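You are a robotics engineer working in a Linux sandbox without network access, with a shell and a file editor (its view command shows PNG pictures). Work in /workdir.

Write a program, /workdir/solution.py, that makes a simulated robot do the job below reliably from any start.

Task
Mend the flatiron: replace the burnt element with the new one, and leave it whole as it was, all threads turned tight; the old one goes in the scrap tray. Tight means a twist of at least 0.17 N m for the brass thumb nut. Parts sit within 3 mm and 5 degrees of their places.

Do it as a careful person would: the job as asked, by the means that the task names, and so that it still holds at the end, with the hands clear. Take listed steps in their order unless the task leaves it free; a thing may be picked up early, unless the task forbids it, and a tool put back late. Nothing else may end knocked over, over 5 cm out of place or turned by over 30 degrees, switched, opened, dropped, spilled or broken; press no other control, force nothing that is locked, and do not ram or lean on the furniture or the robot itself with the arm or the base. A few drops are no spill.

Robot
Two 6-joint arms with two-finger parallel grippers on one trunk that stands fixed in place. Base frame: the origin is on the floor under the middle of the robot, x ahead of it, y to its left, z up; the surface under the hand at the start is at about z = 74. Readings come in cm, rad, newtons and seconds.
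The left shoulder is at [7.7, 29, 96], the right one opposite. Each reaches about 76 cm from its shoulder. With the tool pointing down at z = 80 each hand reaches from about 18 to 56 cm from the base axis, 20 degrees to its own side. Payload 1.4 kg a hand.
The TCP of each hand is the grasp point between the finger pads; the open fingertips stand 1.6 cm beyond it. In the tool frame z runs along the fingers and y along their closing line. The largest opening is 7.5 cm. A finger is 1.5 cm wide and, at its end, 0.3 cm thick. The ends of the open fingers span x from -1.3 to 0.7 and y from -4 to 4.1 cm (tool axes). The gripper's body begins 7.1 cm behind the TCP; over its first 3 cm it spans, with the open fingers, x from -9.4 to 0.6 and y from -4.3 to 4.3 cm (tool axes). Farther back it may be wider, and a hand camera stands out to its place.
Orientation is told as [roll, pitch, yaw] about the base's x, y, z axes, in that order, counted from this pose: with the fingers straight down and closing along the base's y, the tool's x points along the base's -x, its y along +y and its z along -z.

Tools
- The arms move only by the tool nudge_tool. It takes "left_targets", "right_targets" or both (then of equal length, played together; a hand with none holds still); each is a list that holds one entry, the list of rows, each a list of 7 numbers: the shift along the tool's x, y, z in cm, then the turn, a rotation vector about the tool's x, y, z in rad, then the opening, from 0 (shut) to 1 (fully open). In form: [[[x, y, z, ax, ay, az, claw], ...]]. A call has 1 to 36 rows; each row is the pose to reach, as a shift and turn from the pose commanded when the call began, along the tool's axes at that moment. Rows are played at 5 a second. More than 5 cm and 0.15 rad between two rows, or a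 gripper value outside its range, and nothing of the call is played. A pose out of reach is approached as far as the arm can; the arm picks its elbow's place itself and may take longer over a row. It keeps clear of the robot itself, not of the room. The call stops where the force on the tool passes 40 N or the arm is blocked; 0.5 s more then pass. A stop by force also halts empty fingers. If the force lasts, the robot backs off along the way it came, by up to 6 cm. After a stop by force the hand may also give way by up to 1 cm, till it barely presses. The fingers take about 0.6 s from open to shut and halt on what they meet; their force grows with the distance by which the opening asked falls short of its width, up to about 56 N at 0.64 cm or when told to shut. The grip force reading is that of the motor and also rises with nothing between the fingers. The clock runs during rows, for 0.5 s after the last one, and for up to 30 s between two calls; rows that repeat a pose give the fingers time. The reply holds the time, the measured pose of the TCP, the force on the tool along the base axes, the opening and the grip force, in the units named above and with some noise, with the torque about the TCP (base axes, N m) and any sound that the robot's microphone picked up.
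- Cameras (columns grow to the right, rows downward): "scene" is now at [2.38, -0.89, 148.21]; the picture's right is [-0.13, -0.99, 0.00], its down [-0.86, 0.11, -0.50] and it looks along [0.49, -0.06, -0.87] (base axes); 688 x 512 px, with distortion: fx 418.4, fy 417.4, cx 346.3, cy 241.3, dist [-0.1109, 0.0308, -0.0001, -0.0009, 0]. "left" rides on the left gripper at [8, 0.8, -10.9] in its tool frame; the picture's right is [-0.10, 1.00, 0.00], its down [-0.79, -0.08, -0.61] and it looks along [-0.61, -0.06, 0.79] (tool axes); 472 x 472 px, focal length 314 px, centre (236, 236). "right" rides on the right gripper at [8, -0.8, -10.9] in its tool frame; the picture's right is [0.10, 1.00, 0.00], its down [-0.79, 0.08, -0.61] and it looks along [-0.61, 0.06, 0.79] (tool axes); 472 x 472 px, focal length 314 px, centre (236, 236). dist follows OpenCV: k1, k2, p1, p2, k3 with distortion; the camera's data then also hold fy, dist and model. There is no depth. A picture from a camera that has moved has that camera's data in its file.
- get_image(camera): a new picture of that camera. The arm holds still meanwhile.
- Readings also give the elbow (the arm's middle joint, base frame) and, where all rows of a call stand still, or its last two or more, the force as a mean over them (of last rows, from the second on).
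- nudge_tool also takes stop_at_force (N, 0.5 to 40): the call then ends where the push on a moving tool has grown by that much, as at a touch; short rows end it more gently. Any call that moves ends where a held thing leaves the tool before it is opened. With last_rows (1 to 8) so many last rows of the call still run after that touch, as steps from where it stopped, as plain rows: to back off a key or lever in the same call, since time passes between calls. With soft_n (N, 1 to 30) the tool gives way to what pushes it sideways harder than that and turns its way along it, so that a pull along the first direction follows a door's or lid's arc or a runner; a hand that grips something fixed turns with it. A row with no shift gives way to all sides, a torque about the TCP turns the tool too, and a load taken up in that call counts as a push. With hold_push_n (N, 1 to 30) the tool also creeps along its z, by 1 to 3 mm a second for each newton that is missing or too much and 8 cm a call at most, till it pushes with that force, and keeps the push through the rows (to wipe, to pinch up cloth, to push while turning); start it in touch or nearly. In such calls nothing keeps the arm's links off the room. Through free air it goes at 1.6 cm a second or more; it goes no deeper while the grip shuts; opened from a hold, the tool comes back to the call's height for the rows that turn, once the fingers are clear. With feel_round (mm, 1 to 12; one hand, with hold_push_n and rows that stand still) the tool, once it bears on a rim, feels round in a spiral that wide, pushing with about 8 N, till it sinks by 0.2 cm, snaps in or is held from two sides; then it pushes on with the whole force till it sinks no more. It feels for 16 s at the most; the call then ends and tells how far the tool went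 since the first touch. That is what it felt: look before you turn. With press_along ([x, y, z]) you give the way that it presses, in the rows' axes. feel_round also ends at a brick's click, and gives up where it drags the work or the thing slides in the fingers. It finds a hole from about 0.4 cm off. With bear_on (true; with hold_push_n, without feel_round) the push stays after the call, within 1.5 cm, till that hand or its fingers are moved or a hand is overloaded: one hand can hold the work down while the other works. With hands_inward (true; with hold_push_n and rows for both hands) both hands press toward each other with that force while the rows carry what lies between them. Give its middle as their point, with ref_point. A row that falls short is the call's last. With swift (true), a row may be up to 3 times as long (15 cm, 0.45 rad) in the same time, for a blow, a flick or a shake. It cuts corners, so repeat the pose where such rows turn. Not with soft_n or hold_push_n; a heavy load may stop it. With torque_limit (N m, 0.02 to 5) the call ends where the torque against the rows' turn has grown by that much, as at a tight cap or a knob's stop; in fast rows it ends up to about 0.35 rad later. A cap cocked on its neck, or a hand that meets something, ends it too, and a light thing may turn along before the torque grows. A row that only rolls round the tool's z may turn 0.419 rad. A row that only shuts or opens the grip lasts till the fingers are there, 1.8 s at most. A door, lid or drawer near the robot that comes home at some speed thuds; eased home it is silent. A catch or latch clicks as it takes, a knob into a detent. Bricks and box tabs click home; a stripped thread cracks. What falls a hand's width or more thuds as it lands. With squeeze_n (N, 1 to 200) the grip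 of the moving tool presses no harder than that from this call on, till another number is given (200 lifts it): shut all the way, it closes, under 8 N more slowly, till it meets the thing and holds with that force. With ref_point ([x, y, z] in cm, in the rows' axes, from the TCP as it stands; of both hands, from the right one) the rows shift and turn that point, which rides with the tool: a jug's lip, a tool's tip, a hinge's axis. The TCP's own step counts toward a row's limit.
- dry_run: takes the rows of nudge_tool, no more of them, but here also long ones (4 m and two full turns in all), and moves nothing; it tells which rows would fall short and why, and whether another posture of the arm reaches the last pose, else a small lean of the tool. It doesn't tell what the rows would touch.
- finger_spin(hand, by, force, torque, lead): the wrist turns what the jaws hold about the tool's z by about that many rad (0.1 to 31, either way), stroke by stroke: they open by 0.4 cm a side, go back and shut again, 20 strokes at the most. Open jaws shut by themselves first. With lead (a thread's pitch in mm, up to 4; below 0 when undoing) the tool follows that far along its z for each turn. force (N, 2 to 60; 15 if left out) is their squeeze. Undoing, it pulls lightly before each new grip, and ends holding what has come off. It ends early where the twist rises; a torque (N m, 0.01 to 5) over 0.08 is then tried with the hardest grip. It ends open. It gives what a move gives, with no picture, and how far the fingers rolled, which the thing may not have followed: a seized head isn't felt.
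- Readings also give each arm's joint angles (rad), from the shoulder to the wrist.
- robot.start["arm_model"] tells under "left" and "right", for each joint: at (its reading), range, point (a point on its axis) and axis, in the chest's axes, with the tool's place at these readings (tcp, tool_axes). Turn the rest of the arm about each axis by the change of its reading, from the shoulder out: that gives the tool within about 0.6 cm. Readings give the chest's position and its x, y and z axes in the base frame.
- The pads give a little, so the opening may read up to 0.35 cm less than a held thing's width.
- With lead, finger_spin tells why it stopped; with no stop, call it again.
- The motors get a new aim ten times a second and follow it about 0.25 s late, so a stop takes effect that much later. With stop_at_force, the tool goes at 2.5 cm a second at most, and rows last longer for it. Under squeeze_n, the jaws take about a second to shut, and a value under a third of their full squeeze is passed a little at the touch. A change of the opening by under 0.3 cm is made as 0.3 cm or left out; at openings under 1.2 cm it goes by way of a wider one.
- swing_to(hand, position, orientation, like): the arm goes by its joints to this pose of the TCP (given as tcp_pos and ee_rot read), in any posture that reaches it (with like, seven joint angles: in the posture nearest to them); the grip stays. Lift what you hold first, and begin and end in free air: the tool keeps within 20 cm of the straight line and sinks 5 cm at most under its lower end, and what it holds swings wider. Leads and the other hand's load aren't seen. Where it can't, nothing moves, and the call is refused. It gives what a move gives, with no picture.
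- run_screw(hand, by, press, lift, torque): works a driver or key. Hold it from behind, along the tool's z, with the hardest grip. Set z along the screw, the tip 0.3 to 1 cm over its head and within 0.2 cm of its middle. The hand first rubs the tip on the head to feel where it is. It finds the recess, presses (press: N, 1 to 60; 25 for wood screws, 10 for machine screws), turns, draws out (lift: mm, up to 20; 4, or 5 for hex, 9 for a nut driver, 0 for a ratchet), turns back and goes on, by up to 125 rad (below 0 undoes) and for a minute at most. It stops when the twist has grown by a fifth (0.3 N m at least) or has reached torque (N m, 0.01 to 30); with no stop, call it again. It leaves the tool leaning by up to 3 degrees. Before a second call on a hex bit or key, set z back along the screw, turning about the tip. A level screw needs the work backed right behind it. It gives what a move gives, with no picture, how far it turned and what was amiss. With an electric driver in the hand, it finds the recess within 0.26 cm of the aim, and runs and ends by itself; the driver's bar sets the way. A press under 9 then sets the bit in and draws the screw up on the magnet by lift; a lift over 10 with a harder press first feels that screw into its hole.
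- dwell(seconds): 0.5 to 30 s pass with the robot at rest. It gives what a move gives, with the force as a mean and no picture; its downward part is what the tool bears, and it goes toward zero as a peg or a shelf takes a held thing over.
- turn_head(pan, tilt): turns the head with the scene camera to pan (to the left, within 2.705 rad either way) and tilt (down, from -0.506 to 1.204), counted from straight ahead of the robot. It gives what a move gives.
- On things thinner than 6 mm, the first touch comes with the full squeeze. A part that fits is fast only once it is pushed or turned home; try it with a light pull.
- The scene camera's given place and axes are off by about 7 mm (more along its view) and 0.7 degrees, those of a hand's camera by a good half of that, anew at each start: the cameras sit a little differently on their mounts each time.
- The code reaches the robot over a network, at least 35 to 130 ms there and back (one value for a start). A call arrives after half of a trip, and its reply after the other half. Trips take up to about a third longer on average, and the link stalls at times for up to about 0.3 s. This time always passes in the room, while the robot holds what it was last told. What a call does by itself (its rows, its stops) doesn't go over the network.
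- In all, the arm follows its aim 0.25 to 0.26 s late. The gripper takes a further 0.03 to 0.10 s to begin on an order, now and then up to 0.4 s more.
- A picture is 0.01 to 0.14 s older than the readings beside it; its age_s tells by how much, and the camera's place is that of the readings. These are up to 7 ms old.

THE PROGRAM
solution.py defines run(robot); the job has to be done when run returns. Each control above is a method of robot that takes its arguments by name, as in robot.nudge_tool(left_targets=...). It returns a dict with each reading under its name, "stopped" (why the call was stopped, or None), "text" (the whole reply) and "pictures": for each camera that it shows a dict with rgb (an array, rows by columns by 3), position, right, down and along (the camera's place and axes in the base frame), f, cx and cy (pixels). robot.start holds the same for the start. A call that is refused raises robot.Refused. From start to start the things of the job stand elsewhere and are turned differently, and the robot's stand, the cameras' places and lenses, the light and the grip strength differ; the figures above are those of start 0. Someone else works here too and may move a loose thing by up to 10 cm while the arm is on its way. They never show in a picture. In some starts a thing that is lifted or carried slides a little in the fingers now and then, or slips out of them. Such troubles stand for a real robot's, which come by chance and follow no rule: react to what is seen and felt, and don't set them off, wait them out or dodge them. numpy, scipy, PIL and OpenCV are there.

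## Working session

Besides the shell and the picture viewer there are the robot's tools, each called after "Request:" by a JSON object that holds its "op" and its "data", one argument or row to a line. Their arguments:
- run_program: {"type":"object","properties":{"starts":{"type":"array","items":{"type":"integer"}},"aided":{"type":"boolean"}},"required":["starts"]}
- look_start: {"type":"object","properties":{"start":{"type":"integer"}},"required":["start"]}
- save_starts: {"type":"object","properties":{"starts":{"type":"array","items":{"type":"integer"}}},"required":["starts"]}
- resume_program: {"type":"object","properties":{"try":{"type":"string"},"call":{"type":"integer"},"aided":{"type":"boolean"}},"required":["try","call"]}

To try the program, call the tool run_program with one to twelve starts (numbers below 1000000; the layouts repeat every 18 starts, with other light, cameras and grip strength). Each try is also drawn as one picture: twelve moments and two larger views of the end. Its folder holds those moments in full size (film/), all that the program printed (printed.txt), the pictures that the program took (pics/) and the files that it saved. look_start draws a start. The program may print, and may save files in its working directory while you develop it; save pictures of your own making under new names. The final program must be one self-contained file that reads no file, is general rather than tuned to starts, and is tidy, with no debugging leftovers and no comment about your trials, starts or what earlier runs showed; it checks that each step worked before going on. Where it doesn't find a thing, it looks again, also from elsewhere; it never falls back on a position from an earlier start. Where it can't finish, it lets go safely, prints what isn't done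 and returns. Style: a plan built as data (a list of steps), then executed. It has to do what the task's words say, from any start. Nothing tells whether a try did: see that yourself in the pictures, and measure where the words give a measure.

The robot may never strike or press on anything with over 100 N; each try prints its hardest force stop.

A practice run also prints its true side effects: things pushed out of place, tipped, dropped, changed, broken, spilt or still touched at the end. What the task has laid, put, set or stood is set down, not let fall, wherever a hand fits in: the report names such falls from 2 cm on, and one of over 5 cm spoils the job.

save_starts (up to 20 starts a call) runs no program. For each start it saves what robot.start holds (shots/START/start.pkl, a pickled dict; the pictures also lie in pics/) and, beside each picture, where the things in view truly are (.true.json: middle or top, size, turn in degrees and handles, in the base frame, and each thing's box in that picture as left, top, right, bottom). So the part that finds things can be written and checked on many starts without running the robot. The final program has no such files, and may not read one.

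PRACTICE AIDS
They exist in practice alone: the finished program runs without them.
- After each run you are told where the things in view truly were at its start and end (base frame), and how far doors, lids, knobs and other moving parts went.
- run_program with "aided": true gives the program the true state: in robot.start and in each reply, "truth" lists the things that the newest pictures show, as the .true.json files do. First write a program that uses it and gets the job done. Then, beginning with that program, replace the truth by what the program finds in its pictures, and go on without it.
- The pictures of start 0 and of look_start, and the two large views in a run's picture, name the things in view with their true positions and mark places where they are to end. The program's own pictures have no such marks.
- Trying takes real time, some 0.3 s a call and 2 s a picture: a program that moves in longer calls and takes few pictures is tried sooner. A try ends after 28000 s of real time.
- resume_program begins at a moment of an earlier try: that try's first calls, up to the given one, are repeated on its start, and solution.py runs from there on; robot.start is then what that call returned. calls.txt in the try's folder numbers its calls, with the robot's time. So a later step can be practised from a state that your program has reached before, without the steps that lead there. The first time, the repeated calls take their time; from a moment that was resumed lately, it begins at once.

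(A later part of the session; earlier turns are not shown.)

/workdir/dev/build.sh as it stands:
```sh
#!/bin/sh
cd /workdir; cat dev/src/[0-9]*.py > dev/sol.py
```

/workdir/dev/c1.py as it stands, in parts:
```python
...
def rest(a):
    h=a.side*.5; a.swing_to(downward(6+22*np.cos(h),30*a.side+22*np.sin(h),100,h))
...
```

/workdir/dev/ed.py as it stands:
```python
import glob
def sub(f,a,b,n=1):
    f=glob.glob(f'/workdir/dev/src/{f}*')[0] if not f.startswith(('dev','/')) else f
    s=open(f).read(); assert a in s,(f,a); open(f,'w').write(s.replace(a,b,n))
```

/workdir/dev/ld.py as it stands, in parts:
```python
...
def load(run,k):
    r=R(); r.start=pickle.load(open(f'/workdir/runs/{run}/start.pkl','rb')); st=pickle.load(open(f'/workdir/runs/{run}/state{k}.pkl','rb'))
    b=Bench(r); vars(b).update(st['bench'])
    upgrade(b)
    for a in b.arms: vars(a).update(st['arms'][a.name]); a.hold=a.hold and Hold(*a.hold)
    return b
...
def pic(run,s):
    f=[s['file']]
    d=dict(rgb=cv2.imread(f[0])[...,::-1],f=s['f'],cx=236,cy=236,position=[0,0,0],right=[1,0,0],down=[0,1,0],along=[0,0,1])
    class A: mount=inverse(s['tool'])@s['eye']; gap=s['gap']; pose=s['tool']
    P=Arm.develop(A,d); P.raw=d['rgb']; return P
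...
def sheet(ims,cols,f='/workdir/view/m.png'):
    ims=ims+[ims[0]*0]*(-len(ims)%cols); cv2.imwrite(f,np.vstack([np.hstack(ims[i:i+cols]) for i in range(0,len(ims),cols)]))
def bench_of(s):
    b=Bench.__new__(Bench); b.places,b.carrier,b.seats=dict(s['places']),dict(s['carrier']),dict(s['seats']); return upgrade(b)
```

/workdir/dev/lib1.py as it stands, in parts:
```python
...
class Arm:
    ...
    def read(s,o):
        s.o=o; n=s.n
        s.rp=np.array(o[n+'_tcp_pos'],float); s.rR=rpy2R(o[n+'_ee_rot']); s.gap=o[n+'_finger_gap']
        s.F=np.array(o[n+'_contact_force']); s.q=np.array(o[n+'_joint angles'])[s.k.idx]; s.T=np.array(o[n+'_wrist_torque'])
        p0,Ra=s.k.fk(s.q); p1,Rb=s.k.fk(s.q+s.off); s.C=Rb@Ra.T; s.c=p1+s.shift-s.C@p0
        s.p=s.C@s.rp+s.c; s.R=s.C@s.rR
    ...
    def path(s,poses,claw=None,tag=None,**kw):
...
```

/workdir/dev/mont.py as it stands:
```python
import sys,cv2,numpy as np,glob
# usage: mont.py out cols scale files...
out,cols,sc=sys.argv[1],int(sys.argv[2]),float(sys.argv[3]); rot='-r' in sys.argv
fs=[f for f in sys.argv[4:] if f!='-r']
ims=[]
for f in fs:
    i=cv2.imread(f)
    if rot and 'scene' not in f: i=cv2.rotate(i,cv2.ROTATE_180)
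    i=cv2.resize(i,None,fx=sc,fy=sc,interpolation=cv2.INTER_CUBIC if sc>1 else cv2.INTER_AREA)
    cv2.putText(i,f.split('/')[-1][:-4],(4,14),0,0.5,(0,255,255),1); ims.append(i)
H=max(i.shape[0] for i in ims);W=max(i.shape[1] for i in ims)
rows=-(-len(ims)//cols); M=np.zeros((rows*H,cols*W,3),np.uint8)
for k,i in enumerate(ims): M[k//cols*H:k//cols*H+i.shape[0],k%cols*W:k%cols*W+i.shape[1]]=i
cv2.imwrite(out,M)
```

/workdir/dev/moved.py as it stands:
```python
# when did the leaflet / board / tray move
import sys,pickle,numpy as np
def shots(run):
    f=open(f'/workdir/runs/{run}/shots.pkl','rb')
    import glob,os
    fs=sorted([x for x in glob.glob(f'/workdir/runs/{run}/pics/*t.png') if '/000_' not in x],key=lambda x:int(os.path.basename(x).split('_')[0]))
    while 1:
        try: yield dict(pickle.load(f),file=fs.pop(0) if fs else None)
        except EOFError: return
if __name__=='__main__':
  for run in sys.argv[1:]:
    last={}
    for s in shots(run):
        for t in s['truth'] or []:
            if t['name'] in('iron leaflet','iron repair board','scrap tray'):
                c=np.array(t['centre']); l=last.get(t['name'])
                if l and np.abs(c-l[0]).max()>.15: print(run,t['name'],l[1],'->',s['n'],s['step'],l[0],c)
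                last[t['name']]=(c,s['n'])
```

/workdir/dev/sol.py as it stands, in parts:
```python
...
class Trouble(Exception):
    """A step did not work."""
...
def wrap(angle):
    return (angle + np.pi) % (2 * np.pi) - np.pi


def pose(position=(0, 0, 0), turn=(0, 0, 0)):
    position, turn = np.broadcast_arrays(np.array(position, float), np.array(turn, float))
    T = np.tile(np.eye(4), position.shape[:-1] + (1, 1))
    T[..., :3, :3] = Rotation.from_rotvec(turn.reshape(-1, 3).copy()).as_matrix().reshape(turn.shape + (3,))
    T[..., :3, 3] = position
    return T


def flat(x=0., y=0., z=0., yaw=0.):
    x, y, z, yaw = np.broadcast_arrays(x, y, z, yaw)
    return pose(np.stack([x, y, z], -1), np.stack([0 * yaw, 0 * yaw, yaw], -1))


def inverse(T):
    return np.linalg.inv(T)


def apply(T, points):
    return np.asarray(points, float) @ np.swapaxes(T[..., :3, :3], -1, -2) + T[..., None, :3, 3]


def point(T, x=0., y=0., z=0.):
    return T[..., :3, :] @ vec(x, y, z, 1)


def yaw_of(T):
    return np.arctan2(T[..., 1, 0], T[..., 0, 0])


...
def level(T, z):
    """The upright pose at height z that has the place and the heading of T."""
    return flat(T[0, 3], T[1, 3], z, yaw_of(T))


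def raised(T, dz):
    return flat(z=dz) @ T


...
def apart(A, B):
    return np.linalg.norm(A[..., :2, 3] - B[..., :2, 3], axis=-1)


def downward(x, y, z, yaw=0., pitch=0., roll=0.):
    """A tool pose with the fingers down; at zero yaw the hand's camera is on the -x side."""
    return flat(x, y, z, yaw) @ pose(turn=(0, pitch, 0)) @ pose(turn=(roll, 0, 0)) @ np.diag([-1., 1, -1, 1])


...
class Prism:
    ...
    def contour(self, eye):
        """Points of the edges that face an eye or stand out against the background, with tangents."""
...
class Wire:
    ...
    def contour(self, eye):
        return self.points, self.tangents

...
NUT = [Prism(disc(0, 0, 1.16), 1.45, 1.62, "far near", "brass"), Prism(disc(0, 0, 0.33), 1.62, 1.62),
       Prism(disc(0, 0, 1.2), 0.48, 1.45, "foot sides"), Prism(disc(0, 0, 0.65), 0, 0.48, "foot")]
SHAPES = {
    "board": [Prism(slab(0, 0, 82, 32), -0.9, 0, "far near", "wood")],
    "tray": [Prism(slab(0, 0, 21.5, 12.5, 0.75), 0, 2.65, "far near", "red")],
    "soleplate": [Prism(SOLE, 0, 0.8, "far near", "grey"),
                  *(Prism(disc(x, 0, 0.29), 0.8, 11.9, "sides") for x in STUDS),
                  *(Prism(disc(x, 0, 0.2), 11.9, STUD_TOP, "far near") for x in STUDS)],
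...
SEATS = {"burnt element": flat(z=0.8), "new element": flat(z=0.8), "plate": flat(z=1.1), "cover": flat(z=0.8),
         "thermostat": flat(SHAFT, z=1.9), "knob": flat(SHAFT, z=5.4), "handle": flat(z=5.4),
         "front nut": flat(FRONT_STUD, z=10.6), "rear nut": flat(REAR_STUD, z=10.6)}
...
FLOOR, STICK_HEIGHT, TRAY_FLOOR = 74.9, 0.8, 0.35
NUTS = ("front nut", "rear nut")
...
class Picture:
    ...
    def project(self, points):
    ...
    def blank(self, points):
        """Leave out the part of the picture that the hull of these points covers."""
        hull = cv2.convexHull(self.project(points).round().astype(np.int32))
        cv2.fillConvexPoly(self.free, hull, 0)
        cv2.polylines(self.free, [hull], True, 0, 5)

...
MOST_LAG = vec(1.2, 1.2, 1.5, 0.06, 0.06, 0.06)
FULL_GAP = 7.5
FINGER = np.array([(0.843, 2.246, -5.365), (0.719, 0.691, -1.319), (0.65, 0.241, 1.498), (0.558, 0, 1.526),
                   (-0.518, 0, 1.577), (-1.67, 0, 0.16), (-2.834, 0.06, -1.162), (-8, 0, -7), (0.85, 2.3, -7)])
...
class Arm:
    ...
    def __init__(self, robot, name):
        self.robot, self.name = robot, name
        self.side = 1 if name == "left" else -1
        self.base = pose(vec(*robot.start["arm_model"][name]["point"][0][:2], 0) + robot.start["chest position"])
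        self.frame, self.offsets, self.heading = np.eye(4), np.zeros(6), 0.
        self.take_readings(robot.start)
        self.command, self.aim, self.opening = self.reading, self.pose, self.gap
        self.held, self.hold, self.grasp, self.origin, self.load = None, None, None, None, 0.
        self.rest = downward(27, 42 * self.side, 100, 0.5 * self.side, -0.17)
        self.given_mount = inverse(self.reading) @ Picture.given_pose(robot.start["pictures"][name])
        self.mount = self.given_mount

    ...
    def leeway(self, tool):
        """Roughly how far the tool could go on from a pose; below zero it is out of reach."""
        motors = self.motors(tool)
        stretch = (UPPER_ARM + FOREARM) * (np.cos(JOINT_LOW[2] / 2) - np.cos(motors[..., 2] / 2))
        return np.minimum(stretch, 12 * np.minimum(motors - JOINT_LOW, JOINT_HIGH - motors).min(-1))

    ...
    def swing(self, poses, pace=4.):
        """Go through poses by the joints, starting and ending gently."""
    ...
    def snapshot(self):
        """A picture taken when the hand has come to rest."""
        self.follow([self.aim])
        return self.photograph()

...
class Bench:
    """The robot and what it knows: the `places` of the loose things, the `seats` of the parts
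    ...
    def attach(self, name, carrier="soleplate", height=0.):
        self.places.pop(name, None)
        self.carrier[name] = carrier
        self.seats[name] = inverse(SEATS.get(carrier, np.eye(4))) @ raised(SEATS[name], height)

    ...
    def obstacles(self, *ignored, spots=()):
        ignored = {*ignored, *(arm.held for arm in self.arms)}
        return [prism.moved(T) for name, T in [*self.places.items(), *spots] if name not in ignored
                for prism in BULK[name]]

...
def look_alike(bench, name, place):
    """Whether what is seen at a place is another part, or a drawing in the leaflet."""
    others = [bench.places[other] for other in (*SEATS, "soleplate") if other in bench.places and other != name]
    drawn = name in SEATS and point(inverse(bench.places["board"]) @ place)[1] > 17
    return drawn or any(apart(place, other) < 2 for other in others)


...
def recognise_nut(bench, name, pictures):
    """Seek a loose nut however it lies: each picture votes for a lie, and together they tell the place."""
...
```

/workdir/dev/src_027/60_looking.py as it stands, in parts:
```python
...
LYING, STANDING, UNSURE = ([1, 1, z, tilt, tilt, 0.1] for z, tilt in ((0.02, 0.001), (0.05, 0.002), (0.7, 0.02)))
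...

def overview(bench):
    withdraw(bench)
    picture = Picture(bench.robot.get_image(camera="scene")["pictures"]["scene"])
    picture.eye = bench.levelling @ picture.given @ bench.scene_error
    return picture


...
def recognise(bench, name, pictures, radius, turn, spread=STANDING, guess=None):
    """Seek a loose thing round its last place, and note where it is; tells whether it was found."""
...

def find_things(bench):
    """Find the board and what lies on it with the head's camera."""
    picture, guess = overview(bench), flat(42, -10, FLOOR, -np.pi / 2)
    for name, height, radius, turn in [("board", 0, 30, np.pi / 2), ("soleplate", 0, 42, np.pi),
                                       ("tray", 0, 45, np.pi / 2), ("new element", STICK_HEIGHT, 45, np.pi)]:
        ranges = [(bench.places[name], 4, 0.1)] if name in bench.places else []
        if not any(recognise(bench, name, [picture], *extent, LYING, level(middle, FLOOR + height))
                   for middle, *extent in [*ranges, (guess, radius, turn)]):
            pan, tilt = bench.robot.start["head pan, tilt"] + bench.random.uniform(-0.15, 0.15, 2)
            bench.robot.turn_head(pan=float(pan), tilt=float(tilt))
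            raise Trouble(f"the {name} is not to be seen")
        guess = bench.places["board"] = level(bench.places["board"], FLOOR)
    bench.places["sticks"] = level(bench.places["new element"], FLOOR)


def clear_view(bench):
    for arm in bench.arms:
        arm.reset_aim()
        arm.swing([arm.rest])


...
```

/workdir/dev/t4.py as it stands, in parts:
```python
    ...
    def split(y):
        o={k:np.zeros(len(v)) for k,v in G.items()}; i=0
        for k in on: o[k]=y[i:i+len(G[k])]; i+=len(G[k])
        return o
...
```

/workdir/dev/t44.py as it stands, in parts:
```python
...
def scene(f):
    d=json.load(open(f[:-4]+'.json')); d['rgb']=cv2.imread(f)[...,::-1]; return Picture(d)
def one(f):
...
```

```bash
cd /workdir; cat > /tmp/e2.py <<'EOF'
import sys; sys.path.insert(0,'/workdir/dev')
from ed import sub
s=open('/workdir/dev/src/60_looking.py').read()
old=s[s.index('def find_things(bench):'):s.index('def clear_view(bench):')]
sub('60',old,'''def seek(bench, name, picture, guess, radius, turn):
    """Find a thing in an overview; if that fails, move the head and the hands for the next one."""
    if not recognise(bench, name, [picture], radius, turn, LYING, guess):
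        pan, tilt = bench.robot.start["head pan, tilt"] + bench.random.uniform(-0.15, 0.15, 2)
        bench.robot.turn_head(pan=float(pan), tilt=float(tilt))
        for arm in bench.arms:
            arm.rest[2, 3] = REST_HEIGHT + bench.random.uniform(0, 6)
            arm.swing([arm.rest])
        raise Trouble(f"the {name} is not to be seen")
    return level(bench.places[name], FLOOR)


def find_things(bench):
    """Find the board and what lies on it with the head's camera. The board has to bear all of it."""
    picture, ahead = overview(bench), flat(42, -10, FLOOR, -np.pi / 2)
    board = seek(bench, "board", picture, ahead, 30, np.pi / 2)
    things = [seek(bench, name, picture, raised(ahead, height), 50, turn) for name, height, turn
              in (("soleplate", 0, np.pi), ("tray", 0, np.pi / 2), ("new element", STICK_HEIGHT, np.pi))]
    first, _, last = np.sort(point(inverse(board) @ things)[:, 0])
    middle, slack = board @ flat((first + last) / 2), max(32 - (last - first) / 2, 4)
    bench.places["board"], bench.places["sticks"] = seek(bench, "board", picture, middle, slack, 0.1), things[-1]


''')
sub('60','''    picture.eye = bench.levelling @ picture.given @ bench.scene_error
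''','''    picture.eye = bench.levelling @ picture.given @ bench.scene_error
    picture.blank(SHOULDER_PLATE)
''')
sub('60','''def overview(bench):
''','''def overview(bench):
    """A picture of the head's camera with the hands out of the way."""
''')
sub('40','''FULL_GAP = 7.5
''','''FULL_GAP, REST_HEIGHT = 7.5, 100.
SHOULDER_PLATE = np.array([(x, y, 90) for x in (-5, 15) for y in (-45, 0, 45)])
''')
sub('40','downward(27, 42 * self.side, 100, ','downward(27, 42 * self.side, REST_HEIGHT, ')
EOF
python /tmp/e2.py; sh dev/build.sh; cd dev; cat > t45.py <<'EOF'
from t44 import *
ims=[]
for r in ('027_start136','027_start135','027_start144','026_start133'):
    f=f'/workdir/runs/{r}/pics/006_scene.png'; P=scene(f); im=cv2.imread(f); P.blank(SHOULDER_PLATE); im[P.free==0]=im[P.free==0]//2+np.array([90,0,0],np.uint8); ims.append(im)
sheet(ims,2,'/tmp/a.png')
b=load('026_start125',3)
for a in b.arms: print([a.leeway(raised(a.rest,h)).round(1) for h in (0,2,4,6,8)])
EOF
python t45.py
```

```text
[np.float64(2.8), np.float64(1.8), np.float64(0.9), np.float64(-0.1), np.float64(-1.1)]
[np.float64(3.4), np.float64(2.5), np.float64(1.5), np.float64(0.6), np.float64(-0.4)]
```

View /tmp/a.png

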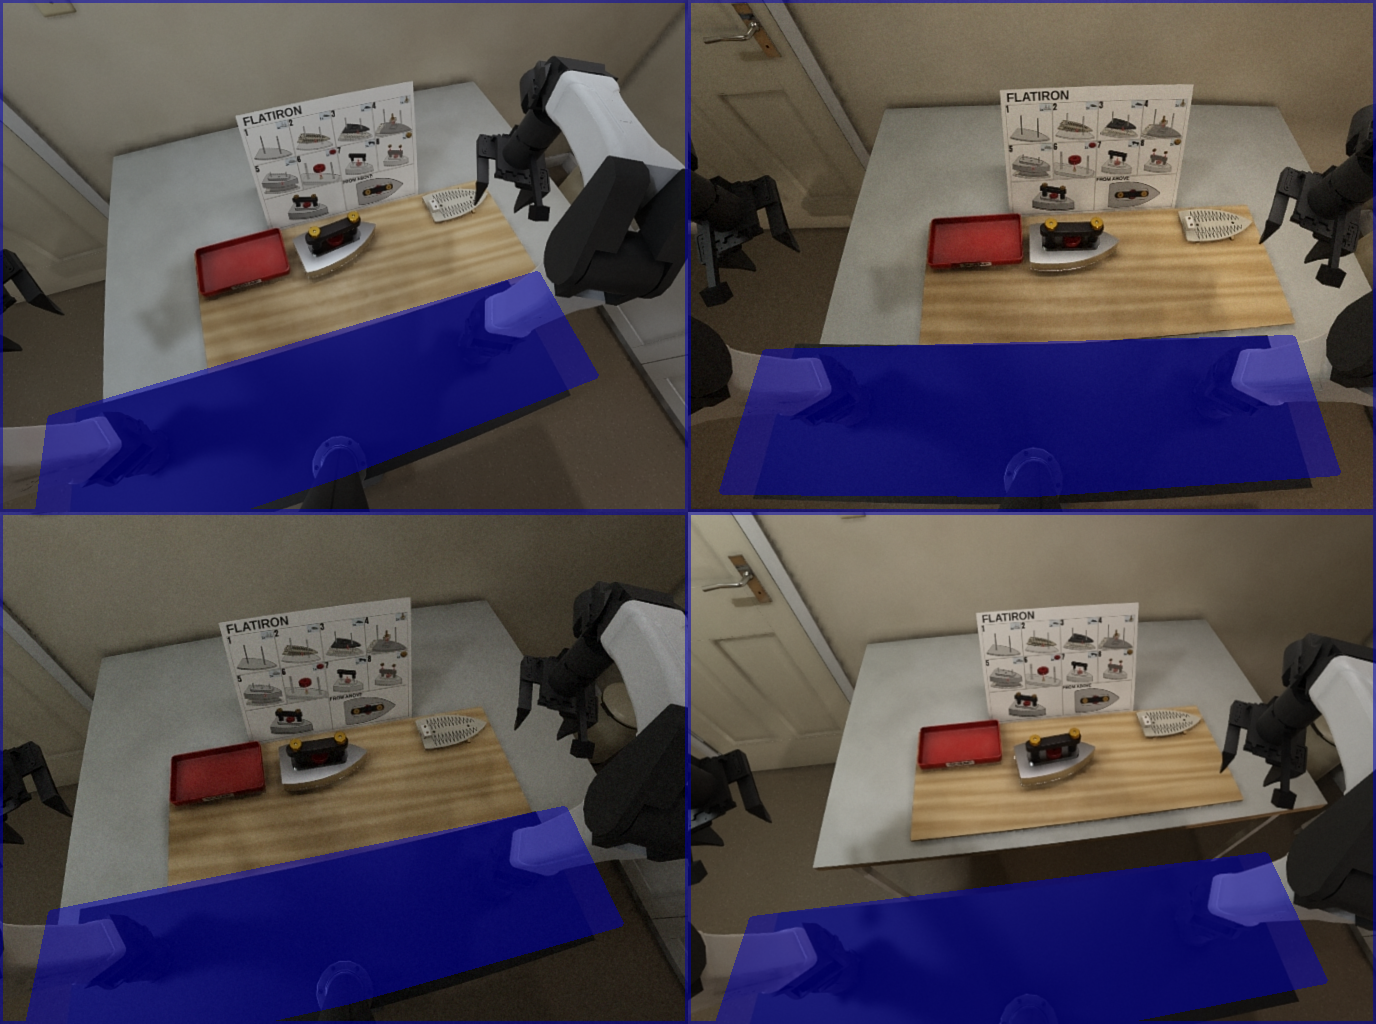

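```bash
cd /workdir; python - <<'EOF'
import sys; sys.path.insert(0,'/workdir/dev')
from ed import sub
sub('40','for x in (-5, 15)','for x in (-5, 16)')
sub('60','uniform(0, 6)','uniform(0, 4)')
EOF
sh dev/build.sh; cd dev; cat src_027/[0-9]*.py > sol27.py; cat > t46.py <<'EOF'
# replay new find_things; board error against the tray/element, new vs. old (sol27) board fit
from t44 import *
import sol27,time
def one(f):
    P=scene(f); b=Bench.__new__(Bench); b.places={}; b.carrier={n:'soleplate' for n in SEATS if n!='new element'}; b.seats=dict(SEATS); b.attach('thermostat','plate')
    sol27.recognise(b,'board',[P],30,np.pi/2,LYING,flat(42,-10,FLOOR,-np.pi/2)); old=b.places.pop('board'); P.blank(SHOULDER_PLATE)
    out=[]; rec=[]; sc=[]; t=time.process_time()
    F,S,Rc=sol.fit,sol.search,sol.recognise
    def fit_(*a,**k): o=F(*a,**k); rec.append(o); return o
    def search_(*a,**k): o=S(*a,**k); sc[:]=[s for s,_ in o]; return o
    def rec_(b,name,*a,**k):
        rec.clear(); ok=Rc(b,name,*a,**k)
        m=[(s/max(r[2],.4)+r[1]*min(r[2]/.25,1))/2 for s,r in zip(sc,rec)]
        best=rec[int(np.argmax(m))][0]
        rival=max([x for x,r in zip(m,rec) if apart(r[0],best)>(1.5 if name=='board' else 4) or abs(wrap(yaw_of(r[0])-yaw_of(best)))>.5],default=0)
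        out.append(f'{name[:2]}{"" if ok else " NO"} {100*max(m):.0f}/{100*rival:.0f}/{100*rec[-1][1]:.0f}'); return ok
    sol.fit,sol.search,sol.recognise,sol.overview=fit_,search_,rec_,lambda b:P
    try:
        sol.find_things(b)
        err=lambda B:np.r_[point(inverse(B)@b.places['tray'])[:2]-[-29,9],point(inverse(B)@b.places['new element'])[1]-10].round(1)
        out.append(f"{err(b.places['board'])} old {err(old)}")
    except AttributeError: pass
    sol.fit,sol.search,sol.recognise=F,S,Rc
    return f.split('/')[3][9:]+' '+' '.join(out)+f' {time.process_time()-t:.0f}s'
if __name__=='__main__':
    fs=sorted(glob.glob('/workdir/runs/027_start136/pics/*_scene.png'))[2:6]
    seen=set()
    for r in sorted(glob.glob('/workdir/runs/0[12]*_start*'))[::-1]:
        g=sorted(glob.glob(r+'/pics/*_scene.png'))
        if len(g)>1 and int(g[1][-13:-10])<9 and r.split('_')[-1] not in seen: fs.append(g[1]); seen.add(r.split('_')[-1])
    if len(sys.argv)>2: fs=[f for f in fs if f.split('/')[3][9:] in sys.argv[1:]]
    else: fs=fs[:int(sys.argv[1])]
    with mp.Pool(2) as p:
        for l in p.imap(one,fs): print(l,flush=True)
EOF
time timeout 560 python t46.py 30
```

```text
136 bo 57/53/57 so 77/56/86 tr 89/0/90 ne 75/66/87 bo 55/28/51 [-0.5 -0.8 -0.1] old [-0.4 -1.7 -1.8] 12s
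136 bo 59/57/57 so 75/55/84 tr 90/0/94 ne NO 69/67/43 12s
136 bo 56/55/59 so 72/0/80 tr 88/0/91 ne 73/67/90 bo 59/23/61 [-0.7 -2.7  0.8] old [22.3 -3.9 -2.1] 12s
136 bo 57/55/57 so 74/0/81 tr 90/0/96 ne 72/67/88 bo 54/22/52 [-0.5 -2.8 -0.1] old [22.4 -3.9 -2. ] 12s
144 bo 69/37/63 so 75/0/83 tr 93/0/96 ne 79/54/93 bo 70/34/63 [-0.  -0.9 -0.9] old [ 0.1 -0.4 -1.1] 13s
143 bo 70/59/75 so 73/0/92 tr 91/0/92 ne 74/57/95 bo 70/57/76 [0.1 0.7 0.8] old [0.1 0.7 0.8] 12s
142 bo 69/57/72 so 72/0/91 tr 95/0/96 ne 81/59/97 bo 70/56/72 [ 0.   0.  -0.2] old [ 0.   0.  -0.2] 14s
141 bo 77/0/83 so 79/56/91 tr 94/0/95 ne 76/0/93 bo 75/55/83 [0.  0.1 0.2] old [0.  0.1 0.2] 13s
140 bo 68/48/71 so 74/48/89 tr 93/0/96 ne 82/0/92 bo 74/54/72 [-0.2 -0.3  0.1] old [-0.1 -0.3  0.1] 14s
139 bo 59/43/57 so 74/54/90 tr 93/0/98 ne 85/61/97 bo 57/42/57 [-0.4 -0.9  1. ] old [-0.2  0.   0.1] 14s
138 bo 78/56/85 so 76/0/88 tr 95/0/98 ne 83/42/97 bo 79/55/85 [ 0.1 -0.1 -0.1] old [ 0.1 -0.1 -0.1] 14s
137 bo 65/39/64 so 69/0/82 tr 93/0/96 ne 82/68/97 bo 70/38/71 [-1.  -2.7  0.3] old [-1.  -2.7  0.4] 14s
136 bo 56/52/57 so 74/0/85 tr 88/0/94 ne 73/66/90 bo 58/34/57 [-0.4 -2.8 -0.8] old [22.4 -3.8 -1.9] 14s
135 bo 74/55/82 so 79/61/88 tr 93/0/96 ne 84/57/98 bo 75/34/82 [-0.5 -1.   0.1] old [-0.5 -0.9  0.2] 14s
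134 bo 61/47/62 so 74/0/83 tr 92/0/97 ne 75/54/91 bo 62/47/62 [ 0.3 -2.5 -0.4] old [ 0.5 -2.5 -0.4] 12s
133 bo 61/50/52 so 76/63/88 tr 92/0/95 ne 76/24/93 bo 61/50/52 [-0.1 -0.4 -0.2] old [-0.1 -0.4 -0.2] 13s
132 bo 63/52/61 so 70/0/82 tr 89/0/91 ne 73/49/89 bo 65/52/65 [-0.5 -2.8 -0.6] old [ 0.7 -2.8 -0.6] 13s
131 bo 74/53/80 so 71/0/89 tr 96/0/99 ne 79/57/97 bo 75/54/80 [-0.3  0.   0.2] old [-0.3  0.   0.2] 13s
130 bo 68/52/76 so 79/60/89 tr 93/0/95 ne 79/58/92 bo 70/46/71 [ 0.1 -0.2 -0. ] old [ 0.1 -0.2 -0. ] 13s
129 bo 71/57/74 so 67/0/83 tr 93/0/94 ne 78/60/95 bo 71/47/74 [-0.   0.6  0.5] old [-1.2  0.6  0.5] 12s
128 bo 74/35/69 so 78/0/86 tr 94/0/98 ne 86/0/99 bo 74/34/70 [-0.1 -1.  -0.8] old [-0.3 -1.2  0.2] 13s
127 bo 77/49/84 so 69/0/87 tr 96/0/98 ne 82/55/98 bo 76/55/84 [-0.4  0.   0.3] old [-0.4  0.   0.3] 13s
126 bo 62/56/64 so 77/0/86 tr 95/0/96 ne 81/58/97 bo 63/33/64 [ 0.  -1.  -0.8] old [ 0.1  0.1 -0.4] 13s
125 bo 64/50/62 so 72/55/90 tr 94/0/97 ne 78/0/93 bo 63/51/62 [-0.1 -0.3 -0.1] old [-0.1 -0.3 -0.1] 13s
124 bo 76/56/87 so 74/0/90 tr 95/0/98 ne 83/0/97 bo 76/57/87 [-0.1  0.   0.1] old [-0.1  0.   0.1] 13s
123 bo 73/0/80 so 77/0/86 tr 94/0/97 ne 78/57/94 bo 74/54/79 [ 0.1 -0.1  0.2] old [ 0.1 -0.1  0.2] 12s
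122 bo 70/50/76 so 69/0/89 tr 92/0/97 ne 85/57/98 bo 69/54/75 [-0.2 -0.3  0.1] old [-0.4 -0.3  0.1] 12s
121 bo 69/48/76 so 71/0/89 tr 94/0/96 ne 75/40/87 bo 69/44/76 [-0.1  0.2  0.2] old [-0.1  0.2  0.2] 13s
120 bo 78/54/86 so 74/0/89 tr 93/0/97 ne 82/55/96 bo 77/54/86 [ 0.1 -0.   0. ] old [ 0.1 -0.   0. ] 13s
119 bo 72/49/71 so 65/0/80 tr 92/0/92 ne 80/62/98 bo 72/38/72 [-0.2 -1.   0.1] old [-0.2 -0.9  0.1] 11s
real	3m22.244s
user	6m30.916s
sys	0m3.710s
```

```bash
cd /workdir; python - <<'EOF'
import sys; sys.path.insert(0,'/workdir/dev')
from ed import sub
sub('60','''    picture.blank(SHOULDER_PLATE)
''','')
s=open('/workdir/dev/src/60_looking.py').read()
old=s[s.index('def find_things(bench):'):s.index('def clear_view(bench):')]
sub('60',old,'''def find_things(bench):
    """Find the board roughly, then what lies on it, then the edges of the board that bears all that."""
    picture, ahead = overview(bench), flat(42, -10, FLOOR, -np.pi / 2)
    board = seek(bench, "board", picture, ahead, 30, np.pi / 2)
    things = [seek(bench, name, picture, raised(ahead, height), 48, turn) for name, height, turn
              in (("soleplate", 0, np.pi), ("tray", 0, np.pi / 2), ("new element", STICK_HEIGHT, np.pi))]
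    bench.places["sticks"] = things[-1]
    for corners in (SHOULDER_PLATE, *(prism.corners() for prism in bench.obstacles("robot", "board"))):
        picture.blank(corners)
    first, _, last = np.sort(point(inverse(board) @ things)[:, 0])
    slack = max(32 - (last - first) / 2, 4)
    bench.places["board"] = seek(bench, "board", picture, board @ flat((first + last) / 2), slack, 0.1)


''')
sub('/workdir/dev/t46.py','; P.blank(SHOULDER_PLATE)','')
sub('/workdir/dev/t46.py','b.places={};','b.places={}; b.arms=();')
sub('/workdir/dev/t46.py',"{100*rec[-1][1]:.0f}'); return ok","{100*rec[-1][1]:.0f}'+(str(point(rec[m.index(rival)][0]-best)[:2].round()) if rival>max(m)-.17 and name!='board' else '')); return ok")
EOF
sh dev/build.sh; cd dev; time timeout 560 python t46.py 20
```

```text
136 bo 58/58/53 so 77/56/86 tr 89/0/90 ne 75/46/87 bo 23/19/50 [-0.4 -0.9 -0.9] old [-0.4 -1.7 -1.8] 12s
136 bo 58/57/58 so 75/55/84 tr 90/0/94 ne 71/61/89[47. 45.] bo 63/25/60 [-0.3 -2.7 -0.9] old [22.4 -3.6 -1.7] 12s
136 bo 59/56/58 so 71/0/80 tr 88/0/91 ne 73/57/90[41. 41.] bo 58/35/58 [-0.4 -2.8 -0.9] old [22.3 -3.9 -2.1] 12s
136 bo 58/56/56 so 73/0/81 tr 90/0/96 ne 72/46/88 bo 60/26/59 [-0.4 -2.8 -1. ] old [22.4 -3.9 -2. ] 12s
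144 bo 68/58/63 so 75/0/83 tr 93/0/96 ne 79/54/93 bo 44/32/53 [-0.  -0.9 -1. ] old [ 0.1 -0.4 -1.1] 13s
143 bo 70/59/75 so 73/0/92 tr 91/0/92 ne 74/44/95 bo 72/0/76 [0.2 0.7 0.8] old [0.1 0.7 0.8] 11s
142 bo 69/46/72 so 72/0/91 tr 95/0/96 ne 81/48/97 bo 77/62/81 [ 0.   0.  -0.2] old [ 0.   0.  -0.2] 12s
141 bo 77/56/83 so 79/56/91 tr 94/0/95 ne 76/44/93 bo 82/0/93 [-0.   0.1  0.2] old [0.  0.1 0.2] 12s
140 bo 53/45/56 so 74/47/89 tr 93/0/96 ne 81/0/91 bo 76/59/66 [-0.1 -0.3 -0.3] old [-0.1 -0.3  0. ] 13s
139 bo 74/56/79 so 74/0/90 tr 93/0/98 ne 85/53/97 bo 46/37/74 [-0.2  0.   0.3] old [-0.2  0.   0.1] 13s
138 bo 76/58/85 so 75/0/88 tr 95/0/98 ne 83/41/97 bo 82/57/92 [ 0.2 -0.1 -0.1] old [ 0.1 -0.1 -0.1] 14s
137 bo 66/58/63 so 69/0/82 tr 93/0/96 ne 82/0/97 bo 66/48/70 [-1.2 -2.8  0.3] old [-1.  -2.7  0.4] 14s
136 bo 58/57/57 so 74/0/85 tr 88/0/94 ne 73/58/90[40. 42.] bo 58/31/56 [-0.3 -2.8 -0.9] old [22.4 -3.8 -1.9] 14s
135 bo 73/61/75 so 79/0/88 tr 93/0/96 ne 84/51/98 bo 80/32/84 [-0.3 -0.1  0.1] old [-0.5 -0.9  0.2] 14s
134 bo 67/54/65 so 73/51/83 tr 92/0/97 ne 75/50/91 bo 68/0/70 [ 1.1 -2.5 -0.5] old [ 0.5 -2.5 -0.4] 13s
133 bo 61/50/52 so 76/62/88[-0.  2.] tr 92/0/95 ne 76/42/93 bo 69/69/70 [-0.1  4.   4.3] old [-0.1 -0.4 -0.2] 14s
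132 bo 64/57/64 so 70/0/82 tr 89/0/91 ne 73/46/89 bo 63/57/68 [ 0.6 -2.8 -0.6] old [ 0.7 -2.8 -0.6] 15s
131 bo 75/0/80 so 70/0/89 tr 96/0/99 ne 79/57/97 bo 83/46/93 [-0.2  0.   0.2] old [-0.3  0.   0.2] 14s
130 bo 70/60/73 so 79/60/89 tr 93/0/95 ne 79/45/92 bo 79/52/85 [ 0.2 -0.2 -0. ] old [ 0.1 -0.2 -0. ] 14s
129 bo 74/58/78 so 66/0/83 tr 93/0/94 ne 78/60/95 bo 72/45/75 [-1.2  0.6  0.5] old [-1.2  0.6  0.5] 14s
real	2m17.249s
user	4m26.775s
sys	0m2.008s
```

```bash
cd /workdir/dev; cat > t45.py <<'EOF'
from t44 import *
import sol27
ims=[]
for r in ('027_start137','026_start134','026_start132','026_start133'):
    f=f'/workdir/runs/{r}/pics/006_scene.png'; P=scene(f); im=cv2.imread(f)
    b=Bench.__new__(Bench); b.places={}; b.carrier={}; b.seats={}
    for n in ('board','tray'): sol27.recognise(b,n,[P],40,np.pi/2,LYING,flat(42,-10,FLOOR,-np.pi/2))
    T=b.places['board']; q=P.project(apply(T,contour(SHAPES['board'],point(inverse(T)@P.eye))[0])); c=(q.min(0)+q.max(0))/2; s=640/(np.ptp(q[:,0])*1.12)
    M=np.array([[s,0,320-s*c[0]],[0,s,200-s*c[1]]]); im=cv2.warpAffine(im,M,(640,380),flags=cv2.INTER_CUBIC)
    for u in q@M[:,:2].T+M[:,2]: cv2.circle(im,tuple(u.astype(int)),1,(0,255,0),-1)
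    ims.append(im); print(r,point(T),np.degrees(yaw_of(T)),point(b.places['tray']),np.degrees(yaw_of(b.places['tray'])))
sheet(ims,2,'/tmp/a.png')
EOF
python t45.py
```

```text
027_start137 [ 34.56 -19.46  74.91] -85.21709925586354 [38.37 10.99 74.9 ] -84.23451049174074
026_start134 [38.41 -1.43 74.89] -94.06499655942005 [46.86 26.57 74.9 ] -93.6665679165807
026_start132 [ 42.14 -17.75  74.91] -88.33215309035425 [47.55 10.74 74.89] -88.00873345048014
026_start133 [ 48.49 -17.2   74.89] -89.98976404004488 [57.08 11.88 74.89] -89.9027030795588
```

View /tmp/a.png

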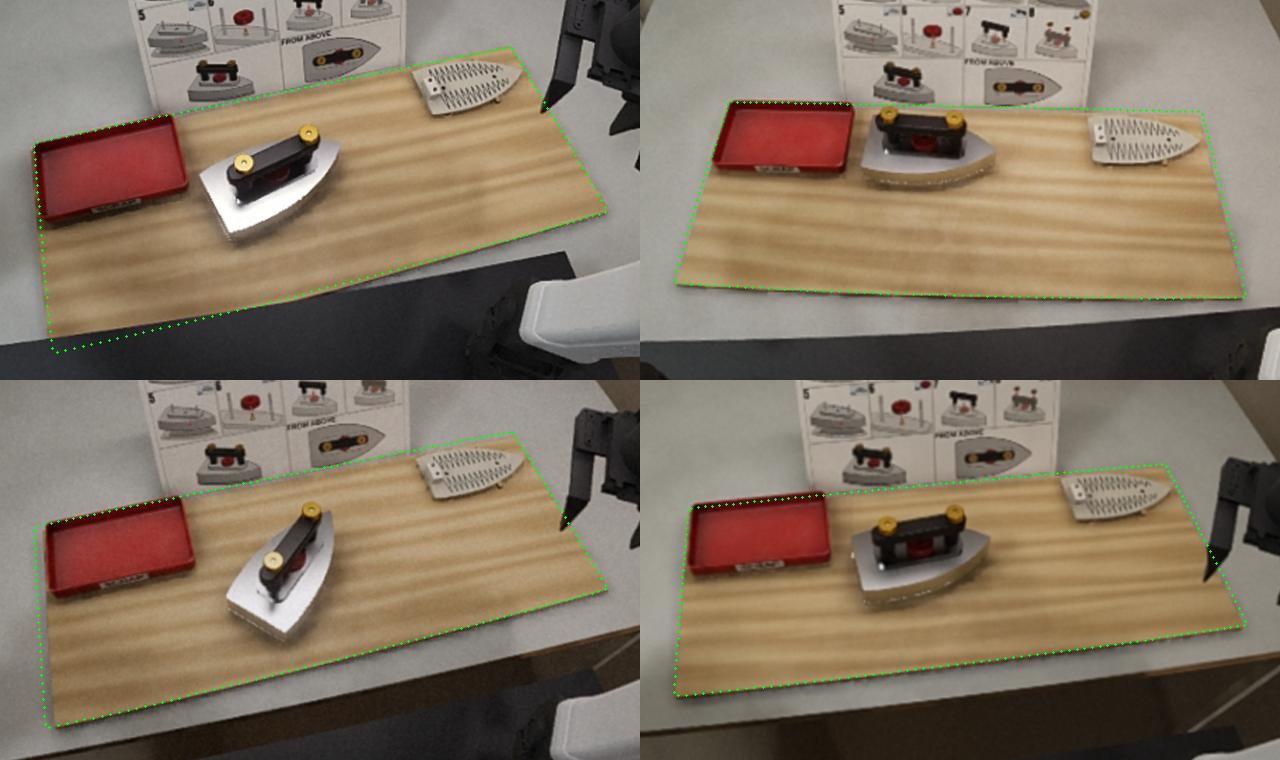

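```bash
cd /workdir; python - <<'EOF'
import sys; sys.path.insert(0,'/workdir/dev')
from ed import sub
sub('60','''    for corners in (SHOULDER_PLATE, *(prism.corners() for prism in bench.obstacles("robot", "board"))):
        picture.blank(corners)
''','''    picture.blank(SHOULDER_PLATE)
''')
sub('/workdir/dev/t46.py',"for s,r in zip(sc,rec)]","*(name=='board' or not look_alike(b,name,r[0])) for s,r in zip(sc,rec)]")
EOF
sh dev/build.sh; cd dev; nohup python t46.py 120 > /tmp/t46.out 2>&1 &
cd /workdir; cat dev/around.py; python dev/around.py 027_start143 | head -60
```

```text
# around.py RUN  -> lists recoveries ; around.py RUN from to -> montage of pictures of a clean run
import glob,sys,subprocess
run=sys.argv[1]; L=[l.split() for l in open(f'/workdir/runs/{run}/calls.txt')]
calls=[l[0] for l in L if 'get_image' in l]
pics=sorted([p for p in glob.glob(f'/workdir/runs/{run}/pics/*.png') if '/000_' not in p],key=lambda p:int(p.split('/')[-1].split('_')[0]))
if len(sys.argv)==2: print(run,[(l[0],l[1]) for l in L if 'swing_to' in l][2::2])
else:
    a,b=int(sys.argv[2]),int(sys.argv[3]); sel=[(c,p) for c,p in zip(calls,pics) if a<=int(c)<=b][:12]
    print([(c,p.split('/')[-1][:-4]) for c,p in sel]); subprocess.run(['python','/workdir/dev/mont.py','/workdir/view/m.png','4','0.6','-r']+[p for c,p in sel])
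027_start143 [('274', '417.3'), ('306', '453.0'), ('338', '489.9'), ('370', '529.6'), ('402', '563.6'), ('434', '598.8'), ('639', '836.0'), ('651', '849.8'), ('698', '909.9'), ('790', '1013.0'), ('1018', '1260.1')]
```

```bash
cd /workdir; python dev/around.py 027_start143 262 305; cp view/m.png /tmp/b.png; python dev/around.py 027_start143 434 490
```

```text
[('262', '296_right'), ('278', '313_right'), ('281', '316_right'), ('284', '320_right'), ('286', '322_scene'), ('289', '325_right'), ('292', '328_right'), ('295', '331_right'), ('298', '334_right'), ('301', '337_right'), ('304', '340_right')]
[('438', '478_right'), ('441', '481_right'), ('444', '484_right'), ('447', '488_right'), ('455', '496_right'), ('457', '498_right'), ('467', '508_right'), ('470', '511_right'), ('473', '514_right'), ('476', '517_right'), ('487', '529_right'), ('489', '531_right')]
```

View /tmp/b.png

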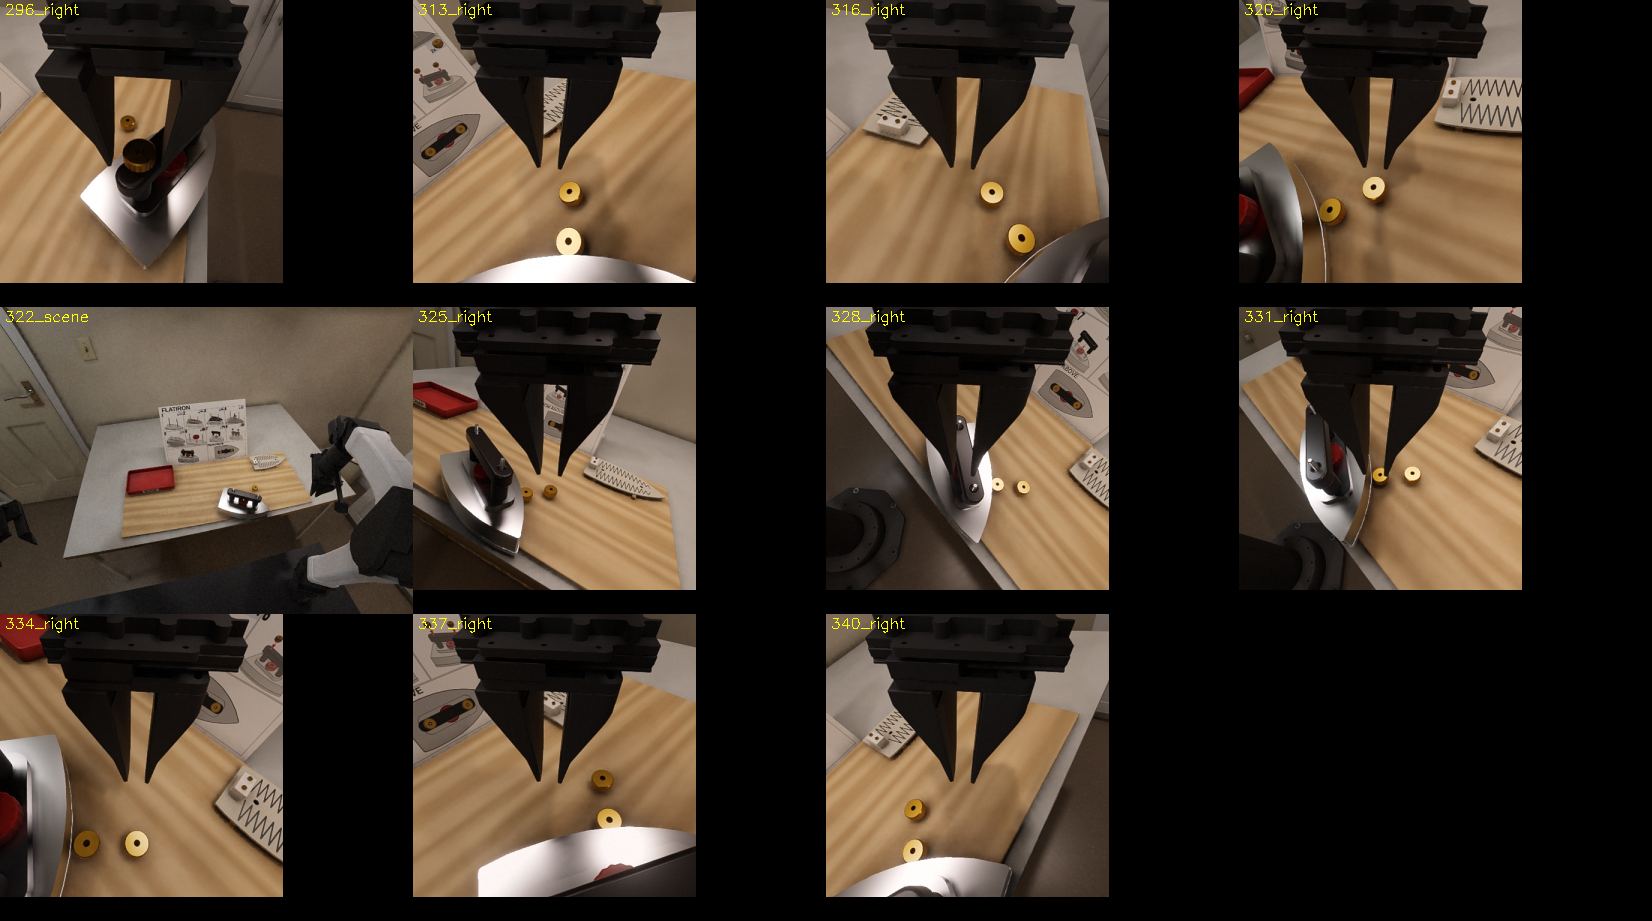

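View /workdir/view/m.png

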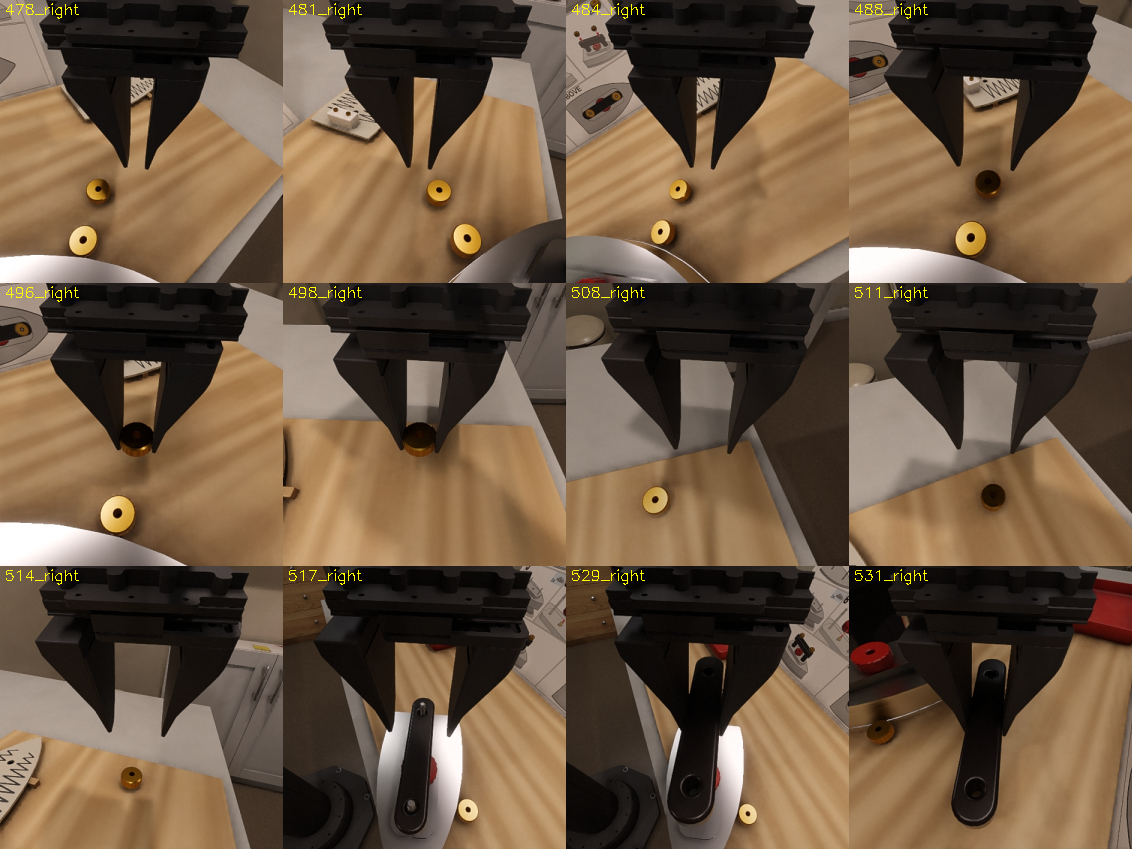

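```bash
cd /workdir; python - <<'EOF'
import sys; sys.path.insert(0,'/workdir/dev')
from ed import sub
sub('60','''        pictures.append(arm.snapshot())
    return pictures
''','''        pictures.append(arm.snapshot())
    for picture, nut in itertools.product(pictures, NUTS):
        if nut in bench.places and nut != name:
            picture.blank(apply(bench.places[nut], np.vstack([prism.corners() for prism in NUT])))
    return pictures
''')
sub('60','"""Pictures from different sides that show the most of a thing and of a rim round it."""','"""Pictures from different sides that show the most of a thing and of a rim round it, but no other nut."""')
EOF
sh dev/build.sh; cd dev; cat > t47.py <<'EOF'
# two nuts in view: guess half way between them; does recognise_nut pick the right one when the other is blanked?
import os; os.environ['OMP_NUM_THREADS']='1'
from ld import *
n=0
for f in sorted(glob.glob('/workdir/runs/02[2-9]_start*/shots.pkl')):
    run=f.split('/')[3]; S=[s for s in shots(run) if s['file']]
    for i in range(len(S)-3):
        c=S[i:i+3]; nx=S[i+3]
        if all('rear nut' in s['places'] and 'front nut' in s['places'] and not s['held'] and 'undo the rear' in s['step'] for s in c) and 'handle' in nx['step']:
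            A,B=nx['places']['rear nut'],nx['places']['front nut']; d=apart(A,B)
            if d<9:
                out=[]
                for blank in (0,1):
                    b=bench_of(nx); Ps=[pic(run,s) for s in c]; b.places['rear nut']=pose(point(B-A)*min(.5,3.5/d))@A
                    if blank:
                        for P in Ps: P.blank(apply(B,np.vstack([p.corners() for p in NUT])))
                    ok=recognise_nut(b,'rear nut',Ps); out.append((bool(ok),float(apart(b.places['rear nut'],A).round(2))))
                print(run,d.round(1),out,flush=True); n+=1
    if n>=12: break
EOF
time timeout 500 python t47.py
```

```text
real	0m2.098s
user	0m1.030s
sys	0m0.052s
```

```bash
cd /workdir/dev; python - <<'EOF'
from ld import *
for f in sorted(glob.glob('/workdir/runs/02[2-9]_start*/shots.pkl')):
    run=f.split('/')[3]; S=[s for s in shots(run) if s['file']]
    s=[s for s in S if 'rear nut' in s['places'] and 'front nut' in s['places'] and 'handle' in s['places']]
    if s: print(run[1:3]+run[8:],apart(s[0]['places']['rear nut'],s[0]['places']['front nut']).round(),end='; ')
print([(s['n'],s['step'],s['held']) for s in S[66:72]])
EOF
cut -c1-150 /tmp/t46.out | awk '{print}' | wc -l
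```

```text
22t76 57.0; 22t77 31.0; 22t78 44.0; 22t81 31.0; 22t82 10.0; 22t83 23.0; 22t84 55.0; 22t85 33.0; 22t88 15.0; 22t89 27.0; 23t104 15.0; 23t105 41.0; 23t107 18.0; 23t90 56.0; 23t92 20.0; 23t93 8.0; 23t95 8.0; 23t97 51.0; 23t98 13.0; 25t109 50.0; 25t110 9.0; 25t113 9.0; 25t118 33.0; 25t119 20.0; 25t120 21.0; 25t121 24.0; 25t122 14.0; 25t123 24.0; 25t124 18.0; 26t125 14.0; 26t126 8.0; 26t127 24.0; 26t128 58.0; 26t129 19.0; 26t130 8.0; 26t131 27.0; 26t132 25.0; 26t133 20.0; 26t134 26.0; [(330, 'take off the cover', None), (344, 'take off the cover', 'cover'), (347, 'take off the cover', 'cover'), (357, 'take off the plate', None), (373, 'take off the plate', 'plate'), (375, 'take off the plate', 'plate')]
24
```

```bash
cd /workdir/dev; python - <<'EOF'
from ld import *
S=[s for s in shots('026_start126') if s['file']]
print([(s['n'],s['step'][:14],s['held'],'rear nut' in s['places']) for s in S if 'rear' in s['step'] or 'handle' in s['step']][8:30])
EOF
wc -l /tmp/t46.out
```

```text
[(247, 'undo the rear ', None, False), (252, 'undo the rear ', None, False), (257, 'undo the rear ', None, False), (262, 'undo the rear ', None, False), (271, 'undo the rear ', 'rear nut', True), (282, 'take off the h', None, True), (294, 'take off the h', 'handle', True), (296, 'take off the h', 'handle', True)]
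71 /tmp/t46.out
```

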